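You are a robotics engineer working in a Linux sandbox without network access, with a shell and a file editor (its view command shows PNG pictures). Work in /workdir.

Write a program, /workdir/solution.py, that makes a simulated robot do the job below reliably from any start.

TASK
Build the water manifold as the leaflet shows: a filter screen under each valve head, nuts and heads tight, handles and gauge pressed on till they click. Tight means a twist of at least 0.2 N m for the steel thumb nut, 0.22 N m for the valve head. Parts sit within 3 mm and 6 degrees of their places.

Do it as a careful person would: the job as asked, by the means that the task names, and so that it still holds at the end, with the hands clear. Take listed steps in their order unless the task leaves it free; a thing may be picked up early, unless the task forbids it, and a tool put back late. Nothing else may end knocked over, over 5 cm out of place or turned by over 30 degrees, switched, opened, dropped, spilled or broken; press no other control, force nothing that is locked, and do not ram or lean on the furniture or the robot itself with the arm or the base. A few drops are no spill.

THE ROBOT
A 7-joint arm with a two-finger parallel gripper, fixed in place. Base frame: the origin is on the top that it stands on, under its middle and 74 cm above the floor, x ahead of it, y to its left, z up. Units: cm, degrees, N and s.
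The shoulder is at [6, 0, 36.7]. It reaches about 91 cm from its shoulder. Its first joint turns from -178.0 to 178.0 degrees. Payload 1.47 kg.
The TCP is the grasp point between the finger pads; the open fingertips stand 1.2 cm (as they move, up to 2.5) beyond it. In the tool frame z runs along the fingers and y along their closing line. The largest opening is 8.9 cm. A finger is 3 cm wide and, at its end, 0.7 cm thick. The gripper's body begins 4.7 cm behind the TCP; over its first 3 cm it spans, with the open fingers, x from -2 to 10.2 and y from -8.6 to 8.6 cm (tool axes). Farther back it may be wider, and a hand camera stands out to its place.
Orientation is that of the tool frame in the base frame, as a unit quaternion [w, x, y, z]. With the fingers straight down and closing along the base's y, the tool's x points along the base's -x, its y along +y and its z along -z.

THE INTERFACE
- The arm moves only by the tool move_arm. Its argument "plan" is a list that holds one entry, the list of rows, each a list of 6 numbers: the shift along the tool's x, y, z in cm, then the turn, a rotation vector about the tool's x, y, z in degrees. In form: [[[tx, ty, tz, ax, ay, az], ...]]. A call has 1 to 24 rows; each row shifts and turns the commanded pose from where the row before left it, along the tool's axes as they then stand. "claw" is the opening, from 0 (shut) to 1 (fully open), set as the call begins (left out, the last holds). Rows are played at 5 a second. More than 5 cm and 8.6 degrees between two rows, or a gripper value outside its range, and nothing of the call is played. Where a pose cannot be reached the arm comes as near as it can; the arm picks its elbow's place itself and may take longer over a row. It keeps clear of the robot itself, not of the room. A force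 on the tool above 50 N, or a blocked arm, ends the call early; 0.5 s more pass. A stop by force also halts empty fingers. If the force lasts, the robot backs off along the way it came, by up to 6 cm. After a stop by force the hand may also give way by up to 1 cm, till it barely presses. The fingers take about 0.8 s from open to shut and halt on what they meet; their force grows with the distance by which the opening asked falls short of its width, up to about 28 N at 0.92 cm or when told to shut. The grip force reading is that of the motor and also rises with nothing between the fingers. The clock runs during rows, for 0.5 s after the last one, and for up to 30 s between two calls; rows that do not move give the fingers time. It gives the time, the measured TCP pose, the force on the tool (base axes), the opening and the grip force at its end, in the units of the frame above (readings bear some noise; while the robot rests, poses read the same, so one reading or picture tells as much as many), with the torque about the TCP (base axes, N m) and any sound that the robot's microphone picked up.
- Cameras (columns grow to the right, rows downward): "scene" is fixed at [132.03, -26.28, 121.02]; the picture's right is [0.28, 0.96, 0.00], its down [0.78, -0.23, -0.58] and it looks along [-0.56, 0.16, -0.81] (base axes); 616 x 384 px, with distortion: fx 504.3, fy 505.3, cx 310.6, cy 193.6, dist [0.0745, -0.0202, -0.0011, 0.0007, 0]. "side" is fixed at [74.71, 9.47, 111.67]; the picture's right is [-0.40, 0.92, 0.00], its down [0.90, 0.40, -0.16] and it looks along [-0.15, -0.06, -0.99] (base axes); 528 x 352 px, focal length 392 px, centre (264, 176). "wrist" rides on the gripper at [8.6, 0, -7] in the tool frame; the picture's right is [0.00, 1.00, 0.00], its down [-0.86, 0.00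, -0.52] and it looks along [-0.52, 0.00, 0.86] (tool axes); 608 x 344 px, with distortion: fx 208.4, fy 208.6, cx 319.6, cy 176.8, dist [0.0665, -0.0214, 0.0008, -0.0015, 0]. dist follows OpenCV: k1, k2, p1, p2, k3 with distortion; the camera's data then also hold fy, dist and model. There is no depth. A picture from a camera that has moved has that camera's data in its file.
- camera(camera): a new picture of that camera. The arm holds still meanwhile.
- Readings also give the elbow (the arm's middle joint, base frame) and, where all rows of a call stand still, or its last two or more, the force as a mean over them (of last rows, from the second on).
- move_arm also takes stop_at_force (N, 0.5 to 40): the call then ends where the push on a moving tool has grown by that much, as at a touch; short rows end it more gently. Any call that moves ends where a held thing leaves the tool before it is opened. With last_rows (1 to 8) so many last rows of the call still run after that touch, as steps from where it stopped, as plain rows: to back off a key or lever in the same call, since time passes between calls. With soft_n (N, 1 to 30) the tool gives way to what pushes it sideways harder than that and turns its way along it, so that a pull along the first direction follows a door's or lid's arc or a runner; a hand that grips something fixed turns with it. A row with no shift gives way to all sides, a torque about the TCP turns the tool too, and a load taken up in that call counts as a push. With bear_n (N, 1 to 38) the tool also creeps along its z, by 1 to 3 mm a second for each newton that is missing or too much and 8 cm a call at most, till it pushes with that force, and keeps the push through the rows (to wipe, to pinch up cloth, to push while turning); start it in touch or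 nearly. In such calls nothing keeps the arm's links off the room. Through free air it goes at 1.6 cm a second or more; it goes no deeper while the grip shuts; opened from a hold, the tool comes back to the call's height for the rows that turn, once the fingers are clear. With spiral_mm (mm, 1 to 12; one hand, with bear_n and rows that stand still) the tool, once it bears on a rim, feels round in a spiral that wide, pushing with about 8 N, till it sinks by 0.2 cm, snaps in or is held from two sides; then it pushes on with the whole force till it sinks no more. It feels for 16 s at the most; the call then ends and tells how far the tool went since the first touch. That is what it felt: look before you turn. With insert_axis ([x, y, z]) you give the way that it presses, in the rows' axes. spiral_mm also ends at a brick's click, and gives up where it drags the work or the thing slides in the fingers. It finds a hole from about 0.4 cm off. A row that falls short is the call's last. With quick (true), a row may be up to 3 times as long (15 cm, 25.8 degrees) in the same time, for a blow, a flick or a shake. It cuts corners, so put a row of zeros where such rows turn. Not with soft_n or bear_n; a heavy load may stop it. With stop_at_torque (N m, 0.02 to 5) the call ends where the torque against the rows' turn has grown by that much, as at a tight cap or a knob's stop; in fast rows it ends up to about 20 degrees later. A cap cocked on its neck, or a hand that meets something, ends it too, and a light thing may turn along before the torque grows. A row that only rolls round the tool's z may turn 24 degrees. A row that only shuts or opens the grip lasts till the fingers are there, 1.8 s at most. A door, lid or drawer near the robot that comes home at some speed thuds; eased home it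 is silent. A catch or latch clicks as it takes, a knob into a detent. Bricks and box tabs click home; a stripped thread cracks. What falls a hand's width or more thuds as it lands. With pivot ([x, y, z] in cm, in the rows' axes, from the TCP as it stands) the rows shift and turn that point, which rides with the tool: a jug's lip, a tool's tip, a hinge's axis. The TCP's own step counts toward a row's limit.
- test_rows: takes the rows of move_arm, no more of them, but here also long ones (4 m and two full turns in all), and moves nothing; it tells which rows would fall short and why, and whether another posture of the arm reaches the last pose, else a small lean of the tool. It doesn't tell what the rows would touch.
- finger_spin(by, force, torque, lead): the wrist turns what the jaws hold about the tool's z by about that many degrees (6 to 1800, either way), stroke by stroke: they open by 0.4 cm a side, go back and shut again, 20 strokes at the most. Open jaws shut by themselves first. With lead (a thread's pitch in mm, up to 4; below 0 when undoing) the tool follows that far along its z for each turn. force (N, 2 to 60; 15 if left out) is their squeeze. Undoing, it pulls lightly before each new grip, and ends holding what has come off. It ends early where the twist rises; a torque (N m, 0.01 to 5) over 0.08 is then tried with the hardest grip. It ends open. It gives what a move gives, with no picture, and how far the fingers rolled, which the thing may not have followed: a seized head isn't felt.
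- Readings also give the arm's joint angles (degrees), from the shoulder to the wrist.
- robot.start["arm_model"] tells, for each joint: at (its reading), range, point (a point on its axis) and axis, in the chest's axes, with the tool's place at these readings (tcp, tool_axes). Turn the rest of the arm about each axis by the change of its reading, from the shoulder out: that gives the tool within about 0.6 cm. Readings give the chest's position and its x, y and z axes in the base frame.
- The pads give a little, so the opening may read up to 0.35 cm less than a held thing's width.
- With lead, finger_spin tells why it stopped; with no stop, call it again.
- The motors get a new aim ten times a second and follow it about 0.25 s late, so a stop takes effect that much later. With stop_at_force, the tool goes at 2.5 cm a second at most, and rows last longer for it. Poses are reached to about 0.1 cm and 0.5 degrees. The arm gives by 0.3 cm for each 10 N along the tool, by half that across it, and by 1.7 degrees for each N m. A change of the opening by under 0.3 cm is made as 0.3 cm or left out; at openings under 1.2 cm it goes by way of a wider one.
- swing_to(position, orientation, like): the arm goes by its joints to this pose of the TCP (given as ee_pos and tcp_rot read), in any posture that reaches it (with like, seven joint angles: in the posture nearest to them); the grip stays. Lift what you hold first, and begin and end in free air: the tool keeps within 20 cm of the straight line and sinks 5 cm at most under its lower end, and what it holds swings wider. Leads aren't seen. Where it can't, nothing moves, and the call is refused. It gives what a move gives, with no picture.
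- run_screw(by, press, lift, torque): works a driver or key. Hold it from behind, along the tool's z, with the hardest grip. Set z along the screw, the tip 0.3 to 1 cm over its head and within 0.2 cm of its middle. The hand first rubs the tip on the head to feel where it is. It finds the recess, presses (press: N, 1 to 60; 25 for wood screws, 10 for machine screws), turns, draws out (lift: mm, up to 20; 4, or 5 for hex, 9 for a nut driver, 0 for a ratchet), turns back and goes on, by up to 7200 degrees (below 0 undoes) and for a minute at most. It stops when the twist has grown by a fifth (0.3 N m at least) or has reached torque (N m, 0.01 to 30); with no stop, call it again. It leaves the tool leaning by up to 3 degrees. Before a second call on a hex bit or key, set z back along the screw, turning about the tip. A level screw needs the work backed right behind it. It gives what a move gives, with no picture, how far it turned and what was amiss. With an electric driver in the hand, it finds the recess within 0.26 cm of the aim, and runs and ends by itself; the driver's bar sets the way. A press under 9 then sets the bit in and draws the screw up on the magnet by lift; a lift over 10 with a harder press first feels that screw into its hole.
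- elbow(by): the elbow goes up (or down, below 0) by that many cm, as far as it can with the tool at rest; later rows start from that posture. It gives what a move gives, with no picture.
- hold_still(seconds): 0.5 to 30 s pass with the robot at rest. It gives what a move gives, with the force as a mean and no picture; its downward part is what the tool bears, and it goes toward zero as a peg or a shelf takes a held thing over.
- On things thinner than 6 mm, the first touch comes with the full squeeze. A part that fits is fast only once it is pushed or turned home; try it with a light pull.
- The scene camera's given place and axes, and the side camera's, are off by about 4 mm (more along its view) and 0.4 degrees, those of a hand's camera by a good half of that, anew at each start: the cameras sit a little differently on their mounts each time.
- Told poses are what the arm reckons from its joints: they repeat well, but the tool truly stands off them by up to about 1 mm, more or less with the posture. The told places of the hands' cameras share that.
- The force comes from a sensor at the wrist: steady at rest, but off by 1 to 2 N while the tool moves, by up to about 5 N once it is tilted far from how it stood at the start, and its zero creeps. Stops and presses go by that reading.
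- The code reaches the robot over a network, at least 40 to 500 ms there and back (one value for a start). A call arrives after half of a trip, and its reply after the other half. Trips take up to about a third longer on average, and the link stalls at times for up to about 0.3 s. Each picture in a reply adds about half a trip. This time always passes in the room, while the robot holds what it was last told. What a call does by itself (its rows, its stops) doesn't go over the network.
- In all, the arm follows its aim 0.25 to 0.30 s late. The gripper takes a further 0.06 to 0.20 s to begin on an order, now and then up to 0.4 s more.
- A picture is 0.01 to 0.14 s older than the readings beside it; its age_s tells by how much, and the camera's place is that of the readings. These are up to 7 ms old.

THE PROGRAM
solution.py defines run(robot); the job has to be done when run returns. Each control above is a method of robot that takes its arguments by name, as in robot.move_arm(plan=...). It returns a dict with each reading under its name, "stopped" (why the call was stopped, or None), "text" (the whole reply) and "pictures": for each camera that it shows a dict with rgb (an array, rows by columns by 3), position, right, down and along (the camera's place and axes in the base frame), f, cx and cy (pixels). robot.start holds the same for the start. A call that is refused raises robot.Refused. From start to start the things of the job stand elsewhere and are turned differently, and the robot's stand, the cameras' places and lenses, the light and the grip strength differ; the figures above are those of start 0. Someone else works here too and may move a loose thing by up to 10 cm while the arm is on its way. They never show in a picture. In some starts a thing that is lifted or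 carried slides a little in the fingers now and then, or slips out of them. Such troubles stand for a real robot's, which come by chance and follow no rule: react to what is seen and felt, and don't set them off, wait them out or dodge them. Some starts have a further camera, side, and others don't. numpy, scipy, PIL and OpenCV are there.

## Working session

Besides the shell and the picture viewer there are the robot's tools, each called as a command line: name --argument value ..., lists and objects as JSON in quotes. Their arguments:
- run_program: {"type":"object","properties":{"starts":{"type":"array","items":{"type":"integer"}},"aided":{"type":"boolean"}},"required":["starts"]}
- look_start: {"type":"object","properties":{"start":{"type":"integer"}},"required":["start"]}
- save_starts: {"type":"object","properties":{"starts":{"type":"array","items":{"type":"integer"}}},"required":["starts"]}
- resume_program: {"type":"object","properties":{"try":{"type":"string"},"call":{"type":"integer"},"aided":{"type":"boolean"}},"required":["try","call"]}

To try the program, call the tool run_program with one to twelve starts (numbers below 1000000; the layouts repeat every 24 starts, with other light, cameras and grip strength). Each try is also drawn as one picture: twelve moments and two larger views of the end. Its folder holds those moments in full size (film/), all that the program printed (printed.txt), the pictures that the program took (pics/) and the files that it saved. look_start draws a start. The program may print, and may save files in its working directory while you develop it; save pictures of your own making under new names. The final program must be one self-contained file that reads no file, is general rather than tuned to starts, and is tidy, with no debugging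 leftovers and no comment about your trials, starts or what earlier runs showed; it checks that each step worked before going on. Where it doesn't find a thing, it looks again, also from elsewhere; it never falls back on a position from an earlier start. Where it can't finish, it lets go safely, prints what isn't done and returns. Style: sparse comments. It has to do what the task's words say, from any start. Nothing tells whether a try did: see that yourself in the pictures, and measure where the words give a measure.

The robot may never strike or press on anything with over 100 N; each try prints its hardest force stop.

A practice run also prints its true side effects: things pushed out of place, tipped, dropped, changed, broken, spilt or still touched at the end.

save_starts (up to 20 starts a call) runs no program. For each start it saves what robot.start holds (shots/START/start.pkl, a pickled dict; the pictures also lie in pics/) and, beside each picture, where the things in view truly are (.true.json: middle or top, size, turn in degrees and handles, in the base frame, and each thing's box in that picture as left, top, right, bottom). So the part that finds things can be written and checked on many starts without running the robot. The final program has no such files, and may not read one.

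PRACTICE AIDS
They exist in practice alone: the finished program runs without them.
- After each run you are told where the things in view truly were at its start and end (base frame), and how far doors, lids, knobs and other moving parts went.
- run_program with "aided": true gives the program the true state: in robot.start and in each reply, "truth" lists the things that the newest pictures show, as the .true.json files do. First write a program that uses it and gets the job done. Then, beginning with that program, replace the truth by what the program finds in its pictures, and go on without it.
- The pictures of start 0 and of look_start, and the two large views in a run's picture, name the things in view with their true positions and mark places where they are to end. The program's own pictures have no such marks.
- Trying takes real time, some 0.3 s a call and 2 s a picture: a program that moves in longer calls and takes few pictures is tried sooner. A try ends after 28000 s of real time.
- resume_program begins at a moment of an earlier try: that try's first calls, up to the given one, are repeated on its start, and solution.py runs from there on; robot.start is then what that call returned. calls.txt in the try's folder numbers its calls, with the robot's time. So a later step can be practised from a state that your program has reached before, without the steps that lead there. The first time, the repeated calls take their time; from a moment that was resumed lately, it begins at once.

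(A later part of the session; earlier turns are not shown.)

```bash
cd /workdir && cat src/p0_base.py src/p1_parts.py
```

```text
"""Builds the water manifold: bars, clamp bars, nuts, screens, valve heads, handles, gauge.

Units are cm, degrees and N. A pose is a 4 x 4 matrix in the base frame.
"""
import functools
import itertools

import cv2
import numpy as np
from scipy import ndimage, optimize
from scipy.spatial.transform import Rotation

X, Y, Z = np.eye(3)


class Trouble(Exception):
    """A step did not work out."""


# ---------------------------------------------------------------- geometry

def unit(v):
    v = np.asarray(v, float)
    return v / np.maximum(np.linalg.norm(v, axis=-1, keepdims=True), 1e-12)


def turn(axis, degrees):
    return cv2.Rodrigues(np.radians(degrees) * unit(axis))[0]


def pose(position=(0, 0, 0), rotation=None):
    T = np.eye(4)
    T[:3, 3] = position
    if rotation is not None:
        T[:3, :3] = rotation
    return T


def flat_pose(x, y, z, yaw):
    return pose((x, y, z), turn(Z, yaw))


def frame(z, x_hint):
    z = unit(z)
    y = unit(np.cross(z, x_hint))
    return np.column_stack([np.cross(y, z), y, z])


def inverse(T):
    return pose(-T[:3, :3].T @ T[:3, 3], T[:3, :3].T)


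def apply(T, points):
    return np.asarray(points, float) @ T[:3, :3].T + T[:3, 3]


def shifted(T, by):
    return pose(T[:3, 3] + by, T[:3, :3])


def nudged(T, twist):
    """T moved by twist[:3] and turned about its own origin by twist[3:] (radians)."""
    return pose(T[:3, 3] + twist[:3], cv2.Rodrigues(np.array(twist[3:], float))[0] @ T[:3, :3])


def rotvec(R):
    return Rotation.from_matrix(R).as_rotvec()


def twist_between(A, B):
    return np.r_[B[:3, 3] - A[:3, 3], rotvec(B[:3, :3] @ A[:3, :3].T)]


def distance(A, B):
    return float(np.linalg.norm(A[:3, 3] - B[:3, 3]))


def angle(a, b):
    return float(np.degrees(np.arccos(np.clip(unit(a) @ unit(b), -1, 1))))


def rotation_onto(a, b):
    axis = np.cross(a, b)
    return turn(axis if np.linalg.norm(axis) > 1e-9 else X, angle(a, b))


def heading(v):
    return float(np.degrees(np.arctan2(v[1], v[0])))


def wrap(degrees, period=360):
    return (degrees + period / 2) % period - period / 2


class Solid:
    """A convex body between two polygons of equally many corners."""

    def __init__(self, low, high, smooth=False, colour=None):
        self.corners = np.vstack([low, high]).astype(float)
        self.smooth = smooth
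        self.colour = colour

    def at(self, T):
        low, high = np.split(apply(T, self.corners), 2)
        return Solid(low, high, self.smooth, self.colour)


def box(x0, x1, y0, y1, z0, z1, colour=None):
    ring = [(x0, y0), (x1, y0), (x1, y1), (x0, y1)]
    return Solid([(*p, z0) for p in ring], [(*p, z1) for p in ring], colour=colour)


def drum(radius, z0, z1, colour=None, sides=24, top=None, phase=0):
    a = np.radians(phase + 360 * np.arange(sides) / sides)
    ring = np.c_[np.cos(a), np.sin(a), np.zeros(sides)]
    return Solid(ring * radius + Z * z0, ring * (top or radius) + Z * z1, sides > 8, colour)


class Shape:
    """A union of convex solids, with their faces and edges."""

    def __init__(self, *solids):
        self.solids = solids
        normals, offsets, starts, ends, sides, sharp = [], [], [], [], [], []
        for solid in solids:
            low, high = np.split(solid.corners, 2)
            n, first = len(low), len(offsets)
            low_next, high_next = np.roll(low, -1, 0), np.roll(high, -1, 0)
            caps = [np.cross(r[n // 3] - r[0], r[2 * n // 3] - r[0]) for r in (low, high)]
            normal = unit(np.vstack([np.cross(low_next - low, high - low), caps]))
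            anchor = np.vstack([low, low[0], high[0]])
            normal *= np.sign(np.sum(normal * (anchor - solid.corners.mean(0)), 1))[:, None]
            starts.append(first)
            normals.extend(normal)
            offsets.extend(np.sum(normal * anchor, 1))
            for i in range(n):
                ends += [(low[i], high[i]), (low[i], low_next[i]), (high[i], high_next[i])]
                sides += [(first + i, first + j) for j in ((i - 1) % n, n, n + 1)]
                sharp += [not solid.smooth, True, True]
        self.normals, self.offsets = np.array(normals), np.array(offsets)
        self.starts, self.ends = np.array(starts), np.array(ends)
        self.sides, self.sharp = np.array(sides), np.array(sharp)
        self.corners = np.vstack([s.corners for s in solids])
        self.radius = float(np.linalg.norm(self.corners, axis=1).max())

    def gap(self, points):
        """Lower bound of each point's distance from the shape; below 0 inside."""
        heights = points @ self.normals.T - self.offsets
        return np.maximum.reduceat(heights, self.starts, axis=-1).min(-1)

    def hides(self, eye, points, shrink=0.015):
        rate = (points - eye) @ self.normals.T
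        rate[np.abs(rate) < 1e-9] = 1e-9
        t = (self.offsets - shrink - self.normals @ eye) / rate
        enter = np.maximum.reduceat(np.where(rate < 0, t, 0), self.starts, axis=1)
        leave = np.minimum.reduceat(np.where(rate > 0, t, 1), self.starts, axis=1)
        return (enter < leave).any(1)

    def along_edges(self, edges, spacing):
        """Evenly spread samples of these edges, as edge numbers and fractions."""
        length = np.linalg.norm(self.ends[edges, 1] - self.ends[edges, 0], axis=1)
        total = np.cumsum(length)
        marks = np.arange(spacing / 2, total[-1], spacing)
        k = np.searchsorted(total, marks)
        return edges[k], 1 - (total[k] - marks) / length[k]

    def edge_points(self, edges, fraction):
        a, b = self.ends[edges, 0], self.ends[edges, 1]
        return a + (b - a) * fraction[:, None], unit(b - a)

    def visible_edges(self, eye, spacing):
        front = (self.normals @ eye > self.offsets)[self.sides]
        drawn = (front[:, 0] != front[:, 1]) | (self.sharp & front.any(1))
        edges, fraction = self.along_edges(np.flatnonzero(drawn), spacing)
        seen = ~self.hides(eye, self.edge_points(edges, fraction)[0])
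        return edges[seen], fraction[seen]

    def wire(self, spacing):
        return self.edge_points(*self.along_edges(np.flatnonzero(self.sharp), spacing))[0]

    def cloud(self):
        return self.wire(0.4)


def tip_depth(gap):
    """How far the fingertips stand beyond the TCP at this opening."""
    return float(np.sqrt(5.5 ** 2 - (gap / 2 - 0.9) ** 2) - 2.99)


def finger_solids(gap):
    tip, inner = tip_depth(gap), gap / 2

    def slab(x, y0, y1, z):
        return [(-x, y0, z), (x, y0, z), (x, y1, z), (-x, y1, z)]

    one = [box(-1.55, 1.55, inner, inner + 0.7, tip - 1.7, tip),
           Solid(slab(1.55, inner, inner + 1.25, tip - 4.1), slab(1.55, inner, inner + 1.0, tip - 1.7)),
           Solid(slab(1.6, inner + 0.2, inner + 3.4, tip - 6.9), slab(1.6, inner + 0.2, inner + 1.9, tip - 3.8)),
           Solid(slab(1.6, 1.2, 5.6, -9.0), slab(1.6, inner + 0.3, inner + 3.9, tip - 5.6))]
    return one + [s.at(flat_pose(0, 0, 0, 180)) for s in one]


class View:
    """A picture with its camera's pose and lens."""

    def __init__(self, picture, tool=None, gap=None):
        self.rgb = np.ascontiguousarray(picture["rgb"])
        axes = np.column_stack([picture[k] for k in ("right", "down", "along")])
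        self.told = pose(picture["position"], frame(axes[:, 2], axes[:, 0]))
        self.pose = self.told
        self.focal = np.array([picture["f"], picture.get("fy", picture["f"])])
        self.centre = np.array([picture["cx"], picture["cy"]])
        self.dist = np.array(picture.get("dist", np.zeros(5)), float)
        self.tool = tool
        self.size = np.array(self.rgb.shape[1::-1])
        self.clear = np.zeros(self.rgb.shape[:2], np.uint8)
        self.clear[3:-3, 3:-3] = 1
        if tool is not None:
            for solid in finger_solids(gap):
                self.fill(self.clear, apply(tool, solid.corners), 0)
            self.clear = cv2.erode(self.clear, np.ones((7, 7), np.uint8))

    @property
    def eye(self):
        return self.pose[:3, 3]

    def tones(self):
        return np.log(self.rgb.astype(np.float32) + 60)

    def project(self, points):
        local = (np.asarray(points, float) - self.eye) @ self.pose[:3, :3]
        flat = local[..., :2] / np.maximum(local[..., 2:], 0.5)
        x, y = flat[..., 0], flat[..., 1]
        r2 = np.minimum(x * x + y * y, 3.2)
        k1, k2, p1, p2, k3 = self.dist
        radial = 1 + r2 * (k1 + r2 * (k2 + r2 * k3))
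        bent = np.stack([x * radial + 2 * p1 * x * y + p2 * (r2 + 2 * x * x),
                         y * radial + 2 * p2 * x * y + p1 * (r2 + 2 * y * y)], -1)
        return bent * self.focal + self.centre

    def rays(self, pixels):
        bent = (np.asarray(pixels, float).reshape(-1, 1, 2) - self.centre) / self.focal
        flat = cv2.undistortPoints(bent, np.eye(3), self.dist).reshape(-1, 2)
        return unit(np.c_[flat, np.ones(len(flat))]) @ self.pose[:3, :3].T

    def on_level(self, pixels, z):
        rays = self.rays(pixels)
        return self.eye + rays * ((z - self.eye[2]) / np.minimum(rays[:, 2:], -1e-3))

    def fill(self, canvas, points, value):
        pixels = np.clip(self.project(points), -3000, 3000)
        hull = cv2.convexHull(np.round(pixels * 8).astype(np.int32))
        cv2.fillConvexPoly(canvas, hull, value, shift=3)

    def shows(self, pixels):
        u, v = np.moveaxis(np.clip(np.round(pixels), 0, self.size - 1).astype(int), -1, 0)
        return self.clear[v, u] > 0

    def scale(self, point):
        """Pixels per cm at this point."""
        return self.focal[0] / max((point - self.eye) @ self.pose[:3, 2], 3.0)


def sample(image, pixels):
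    pixels = np.asarray(pixels, np.float32)
    return cv2.remap(image, pixels[..., 0], pixels[..., 1], cv2.INTER_LINEAR, borderMode=cv2.BORDER_REPLICATE)


# ---------------------------------------------------------------- the things of the job

MAT_TOP = 1.2
MAT_SPAN = (-42, 42, -18, 14)
TABLE_EDGE = -23.0
BAR_Y, STUD_X, PORT_X = 4.4, 10.3, 5.6
SEAT_Z, SADDLE_TOP, STUD_TOP = 2.7, 4.6, 7.7
HALF_TURN = flat_pose(0, 0, 0, 180)
ALONG_X = pose(rotation=turn(Y, 90))


def twice(*solids):
    return [*solids, *(s.at(HALF_TURN) for s in solids)]


def hole(radius, z, way=1):
    return drum(radius, z, z + 0.02 * way, "hole", sides=16)


def bracket_shape():
    saddle = twice(box(9.52, 11.1, -7.18, 7.18, 1.7, SEAT_Z, "black"),
                   box(9.52, 11.1, -3.0, 3.0, SEAT_Z, SADDLE_TOP, "black"),
                   box(9.52, 11.1, 5.8, 7.18, SEAT_Z, SADDLE_TOP, "black"),
                   box(9.52, 11.1, -7.18, -5.8, SEAT_Z, SADDLE_TOP, "black"),
                   drum(0.27, SADDLE_TOP, STUD_TOP, "steel", sides=12).at(pose((STUD_X, 0, 0))))
    return Shape(box(-13.45, 13.45, -9.45, 8.45, MAT_TOP, 1.7, "steel"),
                 box(-8.5, 8.5, 3.2, 5.6, 1.7, 1.72, "red"),
                 box(-8.5, 8.5, -5.6, -3.2, 1.7, 1.72, "blue"), *saddle)


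def bar_shape(colour):
    def octagon(flat, x0, x1, paint):
        return drum(flat / np.cos(np.pi / 8), x0, x1, paint, sides=8, phase=22.5).at(ALONG_X)

    solids = [octagon(1.3, -11.3, 11.3, "brass"),
              *twice(octagon(1.5, 7.8, 9.3, colour), drum(1.2, 11.3, 12.5, "brass").at(ALONG_X))]
    for x in (-PORT_X, PORT_X):
        solids += [s.at(pose((x, 0, 0))) for s in (drum(1.2, 0.6, 3.0, "brass"), hole(0.8, 3.0))]
        solids.append(drum(0.75, 1.3, 2.8, "brass").at(pose((x, 0, 0), turn(X, 90))))
    if colour == "blue":
        solids += [drum(0.8, 1.1, 3.0, "brass"), hole(0.52, 3.0)]
    return Shape(*solids)


def handle_shape(colour):
    return Shape(drum(1.72, -0.5, 0.85, colour), drum(0.9, -0.9, -0.5, colour),
                 drum(0.7, 0.85, 0.9, "white"))


BRACKET = bracket_shape()
HOT_BAR, COLD_BAR = bar_shape("red"), bar_shape("blue")
CLAMP = Shape(box(-6.6, 6.6, -0.75, 0.75, -0.7, 0.7, "steel"), hole(0.38, 0.7), hole(0.38, -0.7, -1))
NUT = Shape(drum(1.22, -0.9, 0.9, "steel"), hole(0.35, 0.9), hole(0.35, -0.9, -1))
SCREEN = Shape(drum(0.74, -0.6, 0.6, "mesh"), drum(0.75, 0.6, 1.3, "white"), drum(0.75, -1.3, -0.6, "white"))
HEAD = Shape(drum(1.79, -2.45, -0.15, "brass", sides=6), drum(1.5, -0.15, 0.3, "brass"),
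             drum(0.95, 0.3, 1.35, "brass"), drum(0.4, 1.35, 2.45, "brass"), hole(1.25, -2.45, -1))
RED_HANDLE, BLUE_HANDLE = handle_shape("red"), handle_shape("blue")
GAUGE = Shape(drum(2.0, 0, 2.0, "black"), drum(1.8, 2.0, 2.02, "white"), drum(0.45, -2.0, 0, "brass"))
RING = Shape(drum(1.6, -0.7, 0.7, "brown"), hole(0.55, 0.7))

BENCH = Shape(box(-150, 150, TABLE_EDGE, 60, -4, 0), box(*MAT_SPAN, 0, MAT_TOP))
LEAFLET = Shape(Solid([(-21.1, 0, 0.4), (21.1, 0, 0.4), (21.1, 0.05, 0.4), (-21.1, 0.05, 0.4)],
                      [(-21.1, 15.1, 26.5), (21.1, 15.1, 26.5), (21.1, 15.15, 26.5), (-21.1, 15.15, 26.5)]))
LEAFLET_STAND = Shape(Solid([(-21.2, -0.3, 0), (21.2, -0.3, 0), (21.2, 17, 0), (-21.2, 17, 0)],
                            [(-21.2, 15.1, 26.7), (21.2, 15.1, 26.7), (21.2, 17, 26.7), (-21.2, 17, 26.7)]))
SHOULDER = np.array([6.0, 0.0, 36.7])
STAND = Shape(box(-18, 12.5, -13.3, 22.2, 6.8, 10), drum(10, 0, 7, sides=12),
              drum(6.4, 10, 12, sides=12).at(pose((6, 0, 0))),
              drum(5.2, 12, 32, sides=12).at(pose((6, 0, 0))),
              drum(3.5, 10, 120, sides=12).at(pose((-10.9, 16.5, 0))))
CAMERA_MOUNT = pose((8.55, 0, -7.03), frame((-0.517, 0, 0.856), Y))


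@functools.lru_cache(None)
def hand_model(gap):
    """The hand's shape and points on its edges, in the tool frame."""
    shape = Shape(*finger_solids(gap), box(-2, 2, -3, 3, -7.7, -4.7), box(-3.9, 3.9, -5.5, 5.5, -15, -7.7),
                  box(-5.6, -3.9, -2, 2, -14.5, -8), box(3.9, 8, -1.2, 1.2, -14.5, -8),
                  box(-2.2, 2.2, -2.2, 2.2, -2.7, 0).at(CAMERA_MOUNT), drum(4.4, -26, -15, sides=8))
    return shape, np.vstack([shape.corners, shape.wire(2.0)])
```

```bash
cd /workdir && cat src/p2_fit.py src/p3_find.py
```

```text
# ---------------------------------------------------------------- fitting shapes to pictures

def outline(view, shape, T, others=(), spacing=1.5):
    """Visible edge samples of a shape: local points, pixels and pixel normals."""
    edges, fraction = shape.visible_edges(apply(inverse(T), view.eye), spacing / view.scale(T[:3, 3]))
    local, tangent = shape.edge_points(edges, fraction)
    points = apply(T, local)
    pixels = view.project(points)
    run = view.project(apply(T, local + 0.05 * tangent)) - pixels
    keep = view.shows(pixels) & (np.linalg.norm(run, axis=1) > 0.012 * view.scale(T[:3, 3]))
    for other, place in others:
        back = inverse(place)
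        keep &= ~other.hides(apply(back, view.eye), apply(back, points))
    outline.last = edges[keep], fraction[keep]  #DEV
    return local[keep], pixels[keep], unit(run[keep])[:, ::-1] * (1, -1)


def find_edges(view, pixels, normals, reach):
    """The likeliest step in colour along each normal: where it lies and how clear it is."""
    steps = np.arange(-np.ceil(reach) - 1, np.ceil(reach) + 1.01, 0.5)
    line = pixels[:, None] + normals[:, None] * steps[:, None]
    side = 0.7 * normals[:, None, ::-1] * (1, -1)
    profile = (sample(view.tones, line - side) + sample(view.tones, line + side)) / 2
    slope = np.linalg.norm(profile[:, 2:] - profile[:, :-2], axis=2)
    before, middle, after = slope[:, :-2], slope[:, 1:-1], slope[:, 2:]
    offset = steps[2:-2] + 0.25 * (before - after) / np.minimum(before - 2 * middle + after, -1e-6)
    clarity = middle ** 2 / (middle ** 2 + 0.2 ** 2) * ((middle >= before) & (middle > after))
    best = np.argmax(clarity * middle ** 0.3 * np.exp(-np.minimum((offset / reach) ** 2, 30)), 1)
    rows = np.arange(len(best))
    return np.clip(offset[rows, best], -2 * reach, 2 * reach), clarity[rows, best]


def match_edges(view, shape, T, reach, others=()):
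    local, pixels, normals = outline(view, shape, T, others)
    if not len(local):
        return local, pixels, normals, np.zeros(0)
    offset, clarity = find_edges(view, pixels, normals, reach)
    return local, pixels + normals * offset[:, None], normals, clarity


def edge_errors(view, T, marks):
    local, pixels, normals, _ = marks
    return np.sum((view.project(apply(T, local)) - pixels) * normals, 1)


def robust_step(errors, x, weights, spread, slack):
    """Gauss-Newton steps on errors(x), with x held to about +-slack."""
    base = errors(x)
    J = np.column_stack([(errors(x + d) - base) / 1e-4 for d in 1e-4 * np.eye(len(x))])
    prior = np.diag((2.0 / np.asarray(slack, float)) ** 2)
    step = np.zeros(len(x))
    for _ in range(4):
        w = weights / (1 + ((base + J @ step) / spread) ** 2)
        step = -np.linalg.solve(J.T @ (J * w[:, None]) + prior, J.T @ (w * base) + prior @ x)
    return x + step


def fit(views, shape, place, slack, others=(), reaches=(4, 3, 2, 1.5, 1.2)):
    """The pose place(x) at which the shape's edges lie best on those in the views."""
    x = np.zeros(len(slack))
    for reach in reaches:
        marks = [match_edges(v, shape, place(x), reach, others) for v in views]

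        def errors(trial):
            T = place(trial)
            return np.concatenate([edge_errors(v, T, m) for v, m in zip(views, marks)])

        x = robust_step(errors, x, np.concatenate([m[3] for m in marks]), 0.4 * reach, slack)
    return place(x)


# ---------------------------------------------------------------- finding the bracket and the leaflet

def ramp(value, low, high):
    return np.clip((value - low) / (high - low), 0, 1)


def level_grid(xs, ys, z):
    return np.stack([*np.meshgrid(xs, ys), np.full((len(ys), len(xs)), z)], -1)


def log_colours(view):
    return np.log(cv2.GaussianBlur(view.rgb.astype(np.float32), (0, 0), 0.6) + 8)


def spot_bracket(views):
    """The bracket's rough pose, from its red and blue stripes; None if they don't show."""
    xs, ys = np.arange(-30, 100, 0.5), np.arange(-85, 85, 0.5)
    grid = level_grid(xs, ys, 1.7)
    maps = []
    for view in views:
        pixels = view.project(grid)
        r, g, b = np.moveaxis(sample(log_colours(view), pixels), -1, 0) * view.shows(pixels)
        maps.append((ramp(r - g - np.abs(g - b), 0.15, 0.5), ramp(b - r, 0.2, 0.55)))
    best = (0.4, None)
    offsets = level_grid(*[np.arange(-14, 14.1, 0.5)] * 2, 0)
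    for yaw in range(0, 360, 4):
        local = offsets @ turn(Z, yaw)
        stripes = [(np.abs(local[..., 0]) < 8.5) & (np.abs(local[..., 1] - y) < 1.2) for y in (BAR_Y, -BAR_Y)]
        plate = (np.abs(local[..., 0]) < 11) & (np.abs(local[..., 1]) < 8)
        kernels = [s / s.sum() - 1.5 * (plate & ~s) / (plate & ~s).sum() for s in stripes]
        score = np.zeros(grid.shape[:2])
        for colours in maps:
            red, blue = (np.maximum(cv2.filter2D(c, -1, k), 0) for c, k in zip(colours, kernels))
            score += red * blue
        row, column = np.unravel_index(score.argmax(), score.shape)
        if score[row, column] > best[0]:
            best = (score[row, column], flat_pose(xs[column], ys[row], 0, yaw))
    return best[1]


def sliding(T):
    """Poses that differ from T by a level shift and a turn about the vertical."""
    return lambda x: nudged(T, np.array([x[0], x[1], 0, 0, 0, x[2]]))


def calibrate(views, bracket):
    """The hand camera's error of mounting and the bracket's pose, fitted together."""
    def settle(x):
        error = nudged(np.eye(4), x[3:])
        for view in views:
            view.pose = view.told @ error
        return error, sliding(bracket)(x)

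    x = np.zeros(9)
    for reach in (7, 5, 4, 3, 2, 1.5, 1.2, 1.2):
        marks = [match_edges(v, BRACKET, settle(x)[1], reach) for v in views]

        def errors(trial):
            T = settle(trial)[1]
            return np.concatenate([edge_errors(v, T, m) for v, m in zip(views, marks)])

        x = robust_step(errors, x, np.concatenate([m[3] for m in marks]), 0.4 * reach,
                        [3, 3, 0.2] + [0.5] * 3 + [0.012] * 3)
    return settle(x)


def edge_support(view, shape, T, others=()):
    """For each visible edge sample, how clearly the picture has an edge there."""
    _, pixels, normals = outline(view, shape, T, others)
    if not len(pixels):
        return np.zeros(0)
    offset, clarity = find_edges(view, pixels, normals, 1.5)
    return clarity * np.exp(-(offset / 0.9) ** 2)


def mat_colours(view, bench):
    """The picture's log colours relative to those of the mat."""
    colours = log_colours(view)
    spots = level_grid(np.arange(-41, 41.1, 1), np.arange(-17, 13.1, 1), MAT_TOP)
    pixels = view.project(apply(bench, spots))
    bare = view.shows(pixels) & ((np.abs(spots[..., 0]) > 15) | (np.abs(spots[..., 1]) > 11))
    return colours - np.median(sample(colours, pixels)[bare] if bare.sum() > 20 else colours.reshape(-1, 3), 0)


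def find_leaflet(views, bench):
    """The pose of the leaflet's stand: a pale, printed board that rises from the wooden top."""
    slope = np.array([0, 15.1, 26.1])
    across = np.linspace(-19.5, 19.5, 9)
    board = [x * X + s * slope + 0.4 * Z for x in across for s in (0.03, 0.15, 0.4, 0.7, 0.95)]
    wood = [(x, -1.2, 0) for x in across] + [(x, y, 0) for x in (-22.5, 22.5) for y in (-1, 0, 1)]
    probes = np.array(board + wood)
    weights = np.r_[np.full(len(board), 1 / len(board)), np.full(len(wood), -1 / len(wood))]
    places = np.array([bench @ flat_pose(x, y, 0, yaw) for yaw in range(-36, 37, 3)
                       for x in np.arange(-50, 50, 1.5) for y in np.arange(0, 38, 1.0)])
    points = probes @ places[:, :3, :3].transpose(0, 2, 1) + places[:, None, :3, 3]
    score = np.zeros(len(places))
    for view in views:
        colours = mat_colours(view, bench)
        pale = ramp(colours[..., 2] - colours[..., 0], 0.05, 0.2) * ramp(colours[..., 1], -1.0, -0.6)
        pixels = view.project(points)
        u, v = np.moveaxis(np.clip(np.round(pixels), 0, view.size - 1).astype(int), -1, 0)
        score += ((pale[v, u] - 0.5) * view.shows(pixels)) @ weights
    found = []
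    for _ in range(8):
        T = places[score.argmax()]
        score[np.linalg.norm(points[:, [0, 40]] - points[score.argmax(), [0, 40]], axis=2).max(1) < 3] = -9
        T = fit(views, LEAFLET, sliding(T), [5, 5, 0.2], reaches=(8, 6, 4, 3, 2, 1.5))
        found.append((sum(edge_support(v, LEAFLET, T).sum() / v.scale(T[:3, 3]) for v in views), T))
    return max(found, key=lambda f: f[0])[1]
```

```bash
cd /workdir && cat src/p4_arm.py src/p5_look.py src/devtools.py e3.py
```

```text
# ---------------------------------------------------------------- the arm

class Kinematics:
    """Forward and inverse kinematics, for many postures at once."""

    def __init__(self, start):
        model = start["arm_model"]
        chest = pose(start["chest position"], np.array(start["chest axes"]).T)
        self.at = np.array(model["at"])
        self.points = apply(chest, model["point"])
        self.axes = unit(np.array(model["axis"]) @ chest[:3, :3].T)
        axes = np.array(model["tool_axes"])
        self.tool = chest @ pose(model["tcp"], frame(axes[2], axes[0]))
        self.low, self.high = (np.array(model["range"]) + (7, -7)).T
        self.low[3] = 33  # short of a straight elbow

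    def forward(self, joints):
        """Tool poses, and a point on each joint's axis with that axis."""
        change = np.radians(np.atleast_2d(joints) - self.at)
        n = len(change)
        turns = Rotation.from_rotvec((change[..., None] * self.axes).reshape(-1, 3)).as_matrix()
        turns = turns.reshape(n, 7, 3, 3)
        R, t = np.broadcast_to(np.eye(3), (n, 3, 3)), np.zeros((n, 3))
        points, axes = [], []
        for i in range(7):
            points.append(R @ self.points[i] + t)
            axes.append(R @ self.axes[i])
            R = R @ turns[:, i]
            t = points[-1] - R @ self.points[i]
        T = np.tile(np.eye(4), (n, 1, 1))
        T[:, :3, :3], T[:, :3, 3] = R, t
        return T @ self.tool, np.stack(points, 1), np.stack(axes, 1)

    def solve(self, targets, seeds, swivel=0.05, rounds=25):
        """Postures near the seeds that reach the targets, and which of them are usable."""
        targets = np.asarray(targets).reshape(-1, 4, 4)
        q = np.array(np.broadcast_to(seeds, (len(targets), 7)), float)
        freedom = np.array([1, 1, swivel, 1, 1, 1, 1])
        miss = np.ones(len(q))
        for _ in range(rounds):
            busy = np.flatnonzero(miss > 0.02)
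            if not len(busy):
                break
            T, points, axes = self.forward(q[busy])
            error = np.c_[targets[busy, :3, 3] - T[:, :3, 3],
                          20 * rotvec(targets[busy, :3, :3] @ T[:, :3, :3].transpose(0, 2, 1))]
            miss[busy] = np.linalg.norm(error, axis=1)
            Jt = np.concatenate([np.cross(axes, T[:, None, :3, 3] - points), 20 * axes], 2) * freedom[:, None]
            damping = (0.05 + 0.3 * miss[busy])[:, None, None] * np.eye(6)
            step = Jt @ np.linalg.solve(Jt.transpose(0, 2, 1) @ Jt + damping, error[..., None])
            step = np.degrees(step[..., 0]) * freedom
            q[busy] += step / np.maximum(1, np.abs(step).max(1, keepdims=True) / 30)
            q[:, 3] = np.maximum(q[:, 3], self.low[3] - 4)
        return q, (miss < 0.1) & self.allowed(q)

    def allowed(self, q):
        return ((q >= self.low) & (q <= self.high)).all(-1)

    def postures(self, targets, swivel=0):
        """Elbow-up postures for these tool poses, and which of them are usable."""
        targets = np.asarray(targets).reshape(-1, 4, 4)
        wrist = targets[:, :3, 3] - 24 * targets[:, :3, 2] - SHOULDER
        bearing = np.degrees(np.arctan2(wrist[:, 1], wrist[:, 0]))
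        R = targets[:, :3, :3]
        yaw = np.degrees(np.arctan2(R[:, 1, 0] + R[:, 0, 1], R[:, 0, 0] - R[:, 1, 1]))
        seeds = np.tile([0.0, 30, swivel, 105, 0, 45, 0], (len(targets), 1))
        seeds[:, 0], seeds[:, 6] = bearing - 0.7 * swivel, wrap(bearing - yaw)
        q = self.solve(targets, seeds)[0]
        q[:, [4, 6]] = wrap(q[:, [4, 6]])
        return self.solve(targets, q, rounds=5)

    def links(self, joints):
        """Centres and radii of balls that cover the arm from the shoulder to the wrist."""
        _, points, axes = self.forward(joints)
        shoulder, elbow, wrist = points[:, 1], points[:, 3], points[:, 5]
        upper, hinge, fore, across = axes[:, 2], axes[:, 3], axes[:, 4], axes[:, 5]
        balls = [(shoulder, 6.5), (shoulder + 8 * axes[:, 1], 6), (shoulder + 10 * upper + 5 * axes[:, 1], 6),
                 (shoulder + 18 * upper, 6), (elbow + 4 * hinge - 4 * upper, 6), (elbow, 6), (elbow - 8 * hinge, 6),
                 (wrist - 26 * fore - 6 * hinge, 6.5), (wrist - 26 * fore, 5.5), (wrist - 19 * fore, 5.5),
                 (wrist - 12 * fore - 4 * across, 5.5), (wrist - 6 * fore - 8 * across, 4.5),
                 (wrist - 8 * across, 5), (wrist - 3 * across, 5), (wrist + 2 * across, 5.5)]
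        return np.stack([b[0] for b in balls], 1), np.array([b[1] for b in balls])


class Thing:
    """A part, and where it is taken to be."""

    def __init__(self, kind, T):
        self.kind, self.pose, self.fitted = kind, T, False


class Scene:
    """What stands in the room, and how far the robot keeps from it."""

    def __init__(self):
        self.bench = self.bracket = self.leaflet = None
        self.things = []

    def bodies(self, skip=()):
        things = [(t.kind.shape, t.pose) for t in self.things if t not in skip]
        return things + ([(BRACKET, self.bracket)] if self.bracket is not None else [])

    def furniture_gap(self, points):
        gaps = [STAND.gap(points) - 0.8]
        gaps.append(points[..., 2] - 12 if self.bench is None else BENCH.gap(apply(inverse(self.bench), points)))
        if self.leaflet is not None:
            gaps.append(LEAFLET_STAND.gap(apply(inverse(self.leaflet), points)) - 0.8)
        return float(np.min(gaps))

    def gap(self, points, skip=()):
        """The least distance of these points from anything."""
        points = points.reshape(-1, 3)
        least = self.furniture_gap(points)
        points = points[points[:, 2] < 16]
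        for shape, T in self.bodies(skip):
            near = points[np.linalg.norm(points - T[:3, 3], axis=1) < shape.radius + 3]
            if len(near):
                least = min(least, shape.gap(apply(inverse(T), near)).min())
        return least

    def cloud(self, centre, skip=()):
        """Points on the things round a place."""
        points = np.vstack([apply(T, shape.cloud) for shape, T in self.bodies(skip)])
        return points[np.linalg.norm(points - centre, axis=1) < 16]

    def hand_gap(self, tool, opening, cloud):
        """The least distance of the hand from the furniture and from a cloud of points."""
        shape, points = hand_model(round(opening, 1))
        local = apply(inverse(tool), cloud)
        local = local[(local[:, 2] < 4) & ((np.abs(local[:, 0]) < 3) | (local[:, 2] < -3))]
        least = self.furniture_gap(apply(tool, points))
        return min(least, shape.gap(local).min()) if len(local) else least

    def arm_gap(self, centres, radii):
        least = (centres[..., 2] - radii - 9).min()
        if self.leaflet is not None:
            least = min(least, (leaflet_distance(apply(inverse(self.leaflet), centres)) - radii).min())
        return least


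def leaflet_distance(points):
    slope = unit([0, 15.1, 26.5])
    nearest = np.clip(points[..., :1], -21.1, 21.1) * X + np.clip(points @ slope, 0, 30.5)[..., None] * slope
    return np.linalg.norm(points - nearest, axis=-1)


def row_between(A, B):
    step = inverse(A) @ B
    return [float(v) for v in np.r_[step[:3, 3], np.degrees(rotvec(step[:3, :3]))]]


def straight(A, B, step=4.5, degrees=8.0):
    """Evenly spaced poses after A, up to B."""
    twist = twist_between(A, B)
    n = int(np.ceil(max(distance(A, B) / step, np.degrees(np.linalg.norm(twist[3:])) / degrees, 1)))
    return [nudged(A, twist * (i + 1) / n) for i in range(n)]


STILL = [0.0] * 6
WIDEST = 8.87


class Arm:
    """Moves the arm and keeps its latest readings."""

    def __init__(self, robot, scene):
        self.robot, self.scene = robot, scene
        self.kin = Kinematics(robot.start)
        self.load = None
        self.read(robot.start)

    def read(self, reply):
        w, x, y, z = reply["tcp_rot"]
        self.tool = pose(reply["ee_pos"], Rotation.from_quat([x, y, z, w]).as_matrix())
        self.joints = np.array(reply["joint angles"])
        self.opening = reply["finger_gap"]
        self.force = np.array(reply["force"])
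        self.reply = reply
        return reply

    def play(self, rows, opening=None, **options):
        if opening is not None:
            options["claw"] = float(np.clip(opening / WIDEST, 0, 1))
        return self.read(self.robot.move_arm(plan=[rows], **options))

    def follow(self, poses, **options):
        """Goes through the poses; tells whether nothing stopped it."""
        poses = list(poses)
        while poses:
            poses = straight(self.tool, poses[0], 4.95, 8.5) + poses[1:]
            leg, poses = poses[:24], poses[24:]
            reply = self.play([row_between(a, b) for a, b in zip([self.tool] + leg, leg)], **options)
            options.pop("opening", None)
            if reply["stopped"] or not self.is_at(leg[-1], 1.2, 4):
                return False
        return True

    def is_at(self, T, cm, degrees):
        return distance(self.tool, T) < cm and np.linalg.norm(twist_between(self.tool, T)[3:]) < np.radians(degrees)

    def line(self, target, step=3.0, **options):
        return self.follow(straight(self.tool, target, step), **options)

    def swing(self, joints):
        T = self.kin.forward(joints)[0][0]
        x, y, z, w = Rotation.from_matrix(T[:3, :3]).as_quat()
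        try:
            self.read(self.robot.swing_to(position=T[:3, 3].tolist(), orientation=[w, x, y, z], like=joints.tolist()))
        except self.robot.Refused:
            return False
        return self.is_at(T, 1.2, 4)

    def room(self, joints, opening):
        """The least distance of arm, hand and load from the scene, over these postures."""
        points, skip = hand_model(round(opening, 1))[1], ()
        if self.load:
            thing, hold = self.load
            points, skip = np.vstack([points, apply(hold, thing.kind.shape.wire(2.0))]), (thing,)
        tools = self.kin.forward(joints)[0]
        points = points @ tools[:, :3, :3].transpose(0, 2, 1) + tools[:, None, :3, 3]
        return min(self.scene.gap(points, skip), self.scene.arm_gap(*self.kin.links(joints)))

    def raised(self, joints, height):
        """A posture with the tool that much higher, drawn toward mid-reach."""
        T = self.kin.forward(joints)[0][0]
        out = (T[:3, 3] - SHOULDER) * (1, 1, 0)
        reach = np.linalg.norm(out)
        pull = np.clip(np.clip(reach, 36, 62) - reach, -0.6 * height, 0.6 * height)
        q, usable = self.kin.solve(shifted(T, height * Z + pull * unit(out)), joints)
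        return q[0] if usable[0] else None

    def route(self, start, goal, opening):
        """Postures along a free way from start to goal."""
        need = min(2.0, self.room(start, opening) - 0.2, self.room(goal, opening) - 0.2)
        for rise, fall in ((0, 0), (0, 5), (5, 0), (6, 6), (12, 12), (20, 20), (30, 30)):
            stops = [start, self.raised(start, rise), self.raised(goal, fall), goal]
            if any(q is None for q in stops):
                continue
            path = np.vstack([np.linspace(a, b, int(np.abs(b - a).max()) + 2) for a, b in zip(stops, stops[1:])])
            if self.room(path[::2], opening) >= need:
                return path
        return None

    def travel(self, goal, opening=None, first=()):
        """Goes through the poses in first, then by a free way to the posture goal."""
        widest = max(self.opening, opening or 0)
        start = self.joints
        for T in first:
            start = self.kin.solve(T, start, swivel=1)[0][0]
        path = self.route(start, goal, widest)
        if path is None:
            return False
        poses, previous = [self.tool, *first], None
        for T in self.kin.forward(path)[0]:
            row = row_between(poses[-1], T)
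            if previous is not None and (np.linalg.norm(row[:3]) > 4.9 or np.linalg.norm(row[3:]) > 8.5):
                poses += straight(poses[-1], previous, 4.95, 8.55)
            previous = T
        poses += straight(poses[-1], previous, 4.95, 8.55)
        arrived = self.follow(poses[1:], opening=opening)
        if arrived and np.abs(self.joints - goal).max() < 40:
            return True
        if self.reply["stopped"] or self.room(np.linspace(self.joints, goal, 30), widest) < 1.5:
            return arrived
        return self.swing(goal) or (arrived and self.is_at(previous, 1.2, 4))


# ---------------------------------------------------------------- looking

def joint_time(a, b):
    """About the seconds that the arm takes between postures."""
    return (np.abs(a - b) / np.array([25, 25, 40, 35, 43, 43, 43])).max(-1)


def downward(yaw):
    return turn(Z, yaw) @ frame(-Z, X)


class Eyes:
    """Takes pictures and keeps the scene up to date."""

    def __init__(self, robot, arm, scene):
        self.robot, self.arm, self.scene = robot, arm, scene
        self.mount_error = np.eye(4)

    def snap(self):
        view = View(self.robot.camera(camera="wrist")["pictures"]["wrist"], self.arm.tool, self.arm.opening)
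        view.pose = view.told @ self.mount_error
        keep_view(self, view)  #DEV
        return view

    def go_to_any(self, tools, costs):
        joints, usable = self.arm.kin.postures(tools)
        costs = np.asarray(costs) + joint_time(joints, self.arm.joints) + np.abs(joints[:, 4]) / 40
        opening = None if self.arm.load else WIDEST
        free = (i for i in np.argsort(costs) if usable[i] and self.arm.room(joints[i], WIDEST) > 2.2)
        return any(self.arm.travel(joints[i], opening) for i in itertools.islice(free, 4))

    def look_at(self, point, reach, slant=0, side=None):
        """A picture from about this far and this slant, if wanted from a given side; None if out of reach."""
        tools, costs = [], []
        for lean, bearing, yaw in itertools.product((0, 15, 30, 45), range(0, 360, 45), range(0, 360, 30)):
            tilt = turn(turn(Z, bearing) @ Y, lean)
            tools.append(pose(point + reach * tilt @ Z, tilt @ downward(yaw)) @ inverse(CAMERA_MOUNT))
            costs.append(abs(lean - slant) / 8 + angle(tools[-1][:3, 2], -Z) / 40
                         + (0 if side is None else abs(wrap(bearing - side)) / 20))
        return self.snap() if self.go_to_any(tools, costs) else None

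    def search_bracket(self):
        views = [View(p) for name, p in self.robot.start["pictures"].items() if name != "wrist"]
        bracket = spot_bracket(views)
        for bearing in (-45, 0, 45, 90, -90):
            if bracket is not None:
                break
            place = SHOULDER + turn(Z, bearing) @ [45, 0, 0]
            if self.go_to_any([pose(place, downward(bearing + a)) for a in (-90, 0, 90)], 0):
                views = views[-3:] + [self.snap(), View(self.robot.camera(camera="scene")["pictures"]["scene"])]
                bracket = spot_bracket(views[-2:])
        if bracket is None:
            raise Trouble("the bracket is nowhere to be seen")
        return bracket, views

    def survey(self):
        arm, scene = self.arm, self.scene
        arm.line(shifted(arm.tool, max(0, 35 - arm.tool[2, 3]) * Z), 4.5)
        bracket, fixed = self.search_bracket()
        scene.bench = scene.bracket = bracket
        scene.leaflet = find_leaflet(fixed, bracket)
        bearing, way = heading(bracket[:3, 3] - SHOULDER), -np.sign(arm.joints[6])
        views = []
        for height, yaw in ((32, 120), (17, 90), (17, 0), (17, -90)):
            rotation = downward(bearing + way * yaw)
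            tools = [pose(apply(bracket, (0, -y, height + up)), rotation) for y in (2, 7, 12) for up in (0, 5, 10)]
            if self.go_to_any(tools, 3 * np.arange(len(tools))):
                views.append(self.snap())
            if len(views) == 1:
                scene.leaflet = find_leaflet(fixed + views, bracket)
        if len(views) < 3:
            raise Trouble("the bracket can't be looked at from above")
        self.mount_error, bracket = calibrate(views, bracket)
        scene.bench = scene.bracket = bracket
        scene.leaflet = find_leaflet(fixed + views, bracket)
        for x, y in ((24, -10), (36, -2), (-24, -10), (-34, 2)):
            views.append(self.look_at(apply(bracket, (x, y, 2)), 27))
        return [v for v in views if v is not None]

import pickle, time
VIEWS=[]
T0=time.time()
def keep_view(eyes,view,tag=''):
    d=dict(rgb=view.rgb,told=view.told,pose=view.pose,tool=view.tool,gap=eyes.arm.opening,joints=eyes.arm.joints,t=eyes.arm.reply['t'],focal=view.focal,centre=view.centre,dist=view.dist,bench=eyes.scene.bench,bracket=eyes.scene.bracket,leaflet=eyes.scene.leaflet,
      things=[(t.kind.name,t.pose,t.fitted) for t in eyes.scene.things],load=(eyes.scene.things.index(eyes.arm.load[0]),eyes.arm.load[1]) if eyes.arm.load else None)
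    pickle.dump(d,open('w%03d.pkl'%len(VIEWS),'wb')); VIEWS.append(0)
def note(*a):
    print(*[np.round(x,2) if isinstance(x,(np.ndarray,float)) else x for x in a],file=open('log.txt','a'))
def run(robot):
    scene=Scene(); arm=Arm(robot,scene); eyes=Eyes(robot,arm,scene)
    tr=arm.travel
    def travel(goal,*a,**k):
        t=arm.reply['t']; w=time.time(); r=tr(goal,*a,**k); note('travel',r,goal.round(0),(arm.joints-goal).round(0),arm.reply['stopped'],arm.reply['t']-t,'wall',time.time()-w,time.time()-T0); return r
    arm.travel=travel
    sw=arm.swing
    def swing(q): note('  swing from',(arm.joints-q).round(0),arm.reply['text'][:150].replace('\n',';')); return sw(q)
    arm.swing=swing
    eyes.survey()
    note(eyes.mount_error[:3,3],np.degrees(rotvec(eyes.mount_error[:3,:3])),apply(scene.bracket,(0,-.5,0)),heading(scene.bracket[:3,0]))
    for x,y in [(-35,7),(-25,5),(-35,-11),(-15,-16),(3,-16),(22,-13),(40,-10),(35,5),(22,5)]:
        eyes.look_at(apply(scene.bracket,(x,y,2)),19,slant=25)
    w=time.time(); eyes.snap(); note('snap wall',time.time()-w)
    w=time.time(); robot.hold_still(seconds=5); note('hold5 wall',time.time()-w)
```

```bash
cd /workdir && cat dev.py dimfit.py truth.py; cat t_find.py | head -30
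```

```text
import pickle,glob,sys
for f in sorted(glob.glob('/workdir/src/p*.py')): exec(compile(open(f).read(),f,'exec'))
def q2R(q): return Rotation.from_quat([q[1],q[2],q[3],q[0]]).as_matrix()
def load(path,cam='wrist'):
    o=pickle.load(open(path,'rb'))
    return View(o['pictures'][cam],pose(o['ee_pos'],q2R(o['tcp_rot'])),o['finger_gap']) if cam=='wrist' else View(o['pictures'][cam])
def crop(v,items,centre=None,half=None,out=450,col=(0,255,0),img=None,grid=False):
    img=v.rgb if img is None else img
    if centre is None:
        uv=np.vstack([v.project(apply(T,s.corners)) for s,T in items]); centre=(uv.min(0)+uv.max(0))/2; half=half or (uv.max(0)-uv.min(0)).max()/2+8
    k=out/(2*half); M=np.array([[k,0,out/2-k*centre[0]],[0,k,out/2-k*centre[1]]])
    im=cv2.warpAffine(np.ascontiguousarray(img[:,:,::-1]),M,(out,out),flags=cv2.INTER_CUBIC)
    for s,T in items:
        e,f=s.visible_edges(apply(inverse(T),v.eye),4/k/v.scale(T[:3,3]))
        for u in v.project(apply(T,s.edge_points(e,f)[0])):
            u=M@[*u,1]
            if 0<=u[0]<out-1 and 0<=u[1]<out-1: im[int(round(u[1])),int(round(u[0]))]=col
    return im
def sheet(ims,cols,name='/workdir/tmp/a.png'):
    ims=list(ims)
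    while len(ims)%cols: ims.append(np.zeros_like(ims[0]))
    cv2.imwrite(name,np.vstack([np.hstack(ims[i:i+cols]) for i in range(0,len(ims),cols)]))
def ortho(v,T,xr,yr,k=40,grid=1):
    xs=np.arange(xr[0],xr[1],1/k); ys=np.arange(yr[1],yr[0],-1/k); G=np.stack([*np.meshgrid(xs,ys),np.zeros((len(ys),len(xs)))],-1)
    uv=v.project(apply(T,G)).astype(np.float32); im=cv2.remap(np.ascontiguousarray(v.rgb[:,:,::-1]),uv[...,0],uv[...,1],cv2.INTER_CUBIC)
    for x in np.arange(np.ceil(xr[0]/grid)*grid,xr[1],grid):
        cv2.putText(im,'%g'%x,(int((x-xr[0])*k)-6,12),0,.4,(0,255,0),1)
        for y in np.arange(np.ceil(yr[0]/grid)*grid,yr[1],grid): cv2.drawMarker(im,(int(round((x-xr[0])*k)),int(round((yr[1]-y)*k))),(0,255,0),0,5)
    for y in np.arange(np.ceil(yr[0]/grid)*grid,yr[1],grid): cv2.putText(im,'%g'%y,(0,int((yr[1]-y)*k)+4),0,.4,(0,255,0),1)
    return im
MNT=pose((8.55,0,-7.03),frame((-0.5166,0,0.8562),Y))
def load(path,cam='wrist',gap=8.87):
    o=pickle.load(open(path,'rb')); v=View(o['pictures'][cam])
    return View(o['pictures'][cam],v.told@inverse(MNT),o.get('finger_gap',gap)) if cam=='wrist' else v
from dev import *
def dimfit(views,build,dims,places,slacks,mount=None,fitmount=False,dslack=1.0,reaches=(4,3,3,2,2,1.5,1.5,1.2,1.2),others=()):
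    """places: list of fn(x)->T ; views: list per place"""
    keys=list(dims); d0=np.array([dims[k] for k in keys],float); nd=len(keys)
    ns=[len(s) for s in slacks]; cuts=np.cumsum([nd,6]+ns)
    slack=np.r_[[dslack]*nd,([1]*3+[.03]*3) if fitmount else [1e-6]*6,np.concatenate(slacks)]
    x=np.zeros(len(slack)); m0=np.eye(4) if mount is None else mount
    allv={id(v):v for vs in views for v in vs}.values()
    cache={}
    def setup(x):
        M=m0@nudged(np.eye(4),x[nd:nd+6])
        for v in allv: v.pose=v.told@M
        key=x[:nd].tobytes()
        if key not in cache: cache[key]=build(**dict(zip(keys,d0+x[:nd])))
        return cache[key],[p(x[cuts[i+1]:cuts[i+2]]) for i,p in enumerate(places)],M
    for reach in reaches:
        S,Ts,M=setup(x); marks=[]
        for i,T in enumerate(Ts):
            for v in views[i]:
                m=match_edges(v,S,T,reach,others); marks.append((i,v,m,outline.last))
        def errors(t):
            S,Ts,M=setup(t)
            return np.concatenate([edge_errors(v,Ts[i],(S.edge_points(*ef)[0],)+m[1:]) for i,v,m,ef in marks])
        w=np.concatenate([m[2][3] for m in marks])
        x=robust_step(errors,x,w,.4*reach,slack)
    e=errors(x); print('median err px %.2f n %d'%(np.median(np.abs(e[w>.3])),len(e)))
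    print({k:round(float(v),2) for k,v in zip(keys,d0+x[:nd])})
    return setup(x)
def flat(T): return lambda x: nudged(T,np.r_[x[0],x[1],x[3] if len(x)>3 else 0,0,0,x[2]])
import json,numpy as np,glob
def things(s):
    seen={}
    for f in glob.glob(f'/workdir/shots/{s}/pics/000_*.true.json'):
        for t in json.load(open(f))['things']:
            seen[(t['name'],tuple(t['centre']))]=t
    return [t for k,t in sorted(seen.items())]
from dev import *
from truth import things
import time,os
def BR(s):
    b=[t for t in things(s) if t['name']=='manifold bracket'][0]; return flat_pose(*b['centre'][:2],0,b['yaw'])@pose((0,.5,0))
if __name__=='__main__':
  L={}
  for s in sorted(map(int,os.listdir('shots'))):
    vs=[load(f'shots/{s}/start.pkl',c) for c in('scene','wrist','side')]
    t=time.time(); B=spot_bracket(vs[:2]); t1=time.time()-t
    if B is None: print(s,None); continue
    e=inverse(BR(s))@B
    t=time.time(); l1=inverse(BR(s))@find_leaflet(vs[:2],B); t2=time.time()-t; L[s]=find_leaflet(vs,B); l2=inverse(BR(s))@L[s]
    print(s,e[:2,3].round(1),round(heading(e[:3,0])),'| leaf',l2[:2,3].round(1),round(heading(l2[:3,0])),'diff %.1f %.0f'%(distance(l1,l2),angle(l1[:3,0],l2[:3,0])),'%.1f %.1f'%(t1,t2))
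  pickle.dump(L,open('tmp/leaf.pkl','wb'))
```

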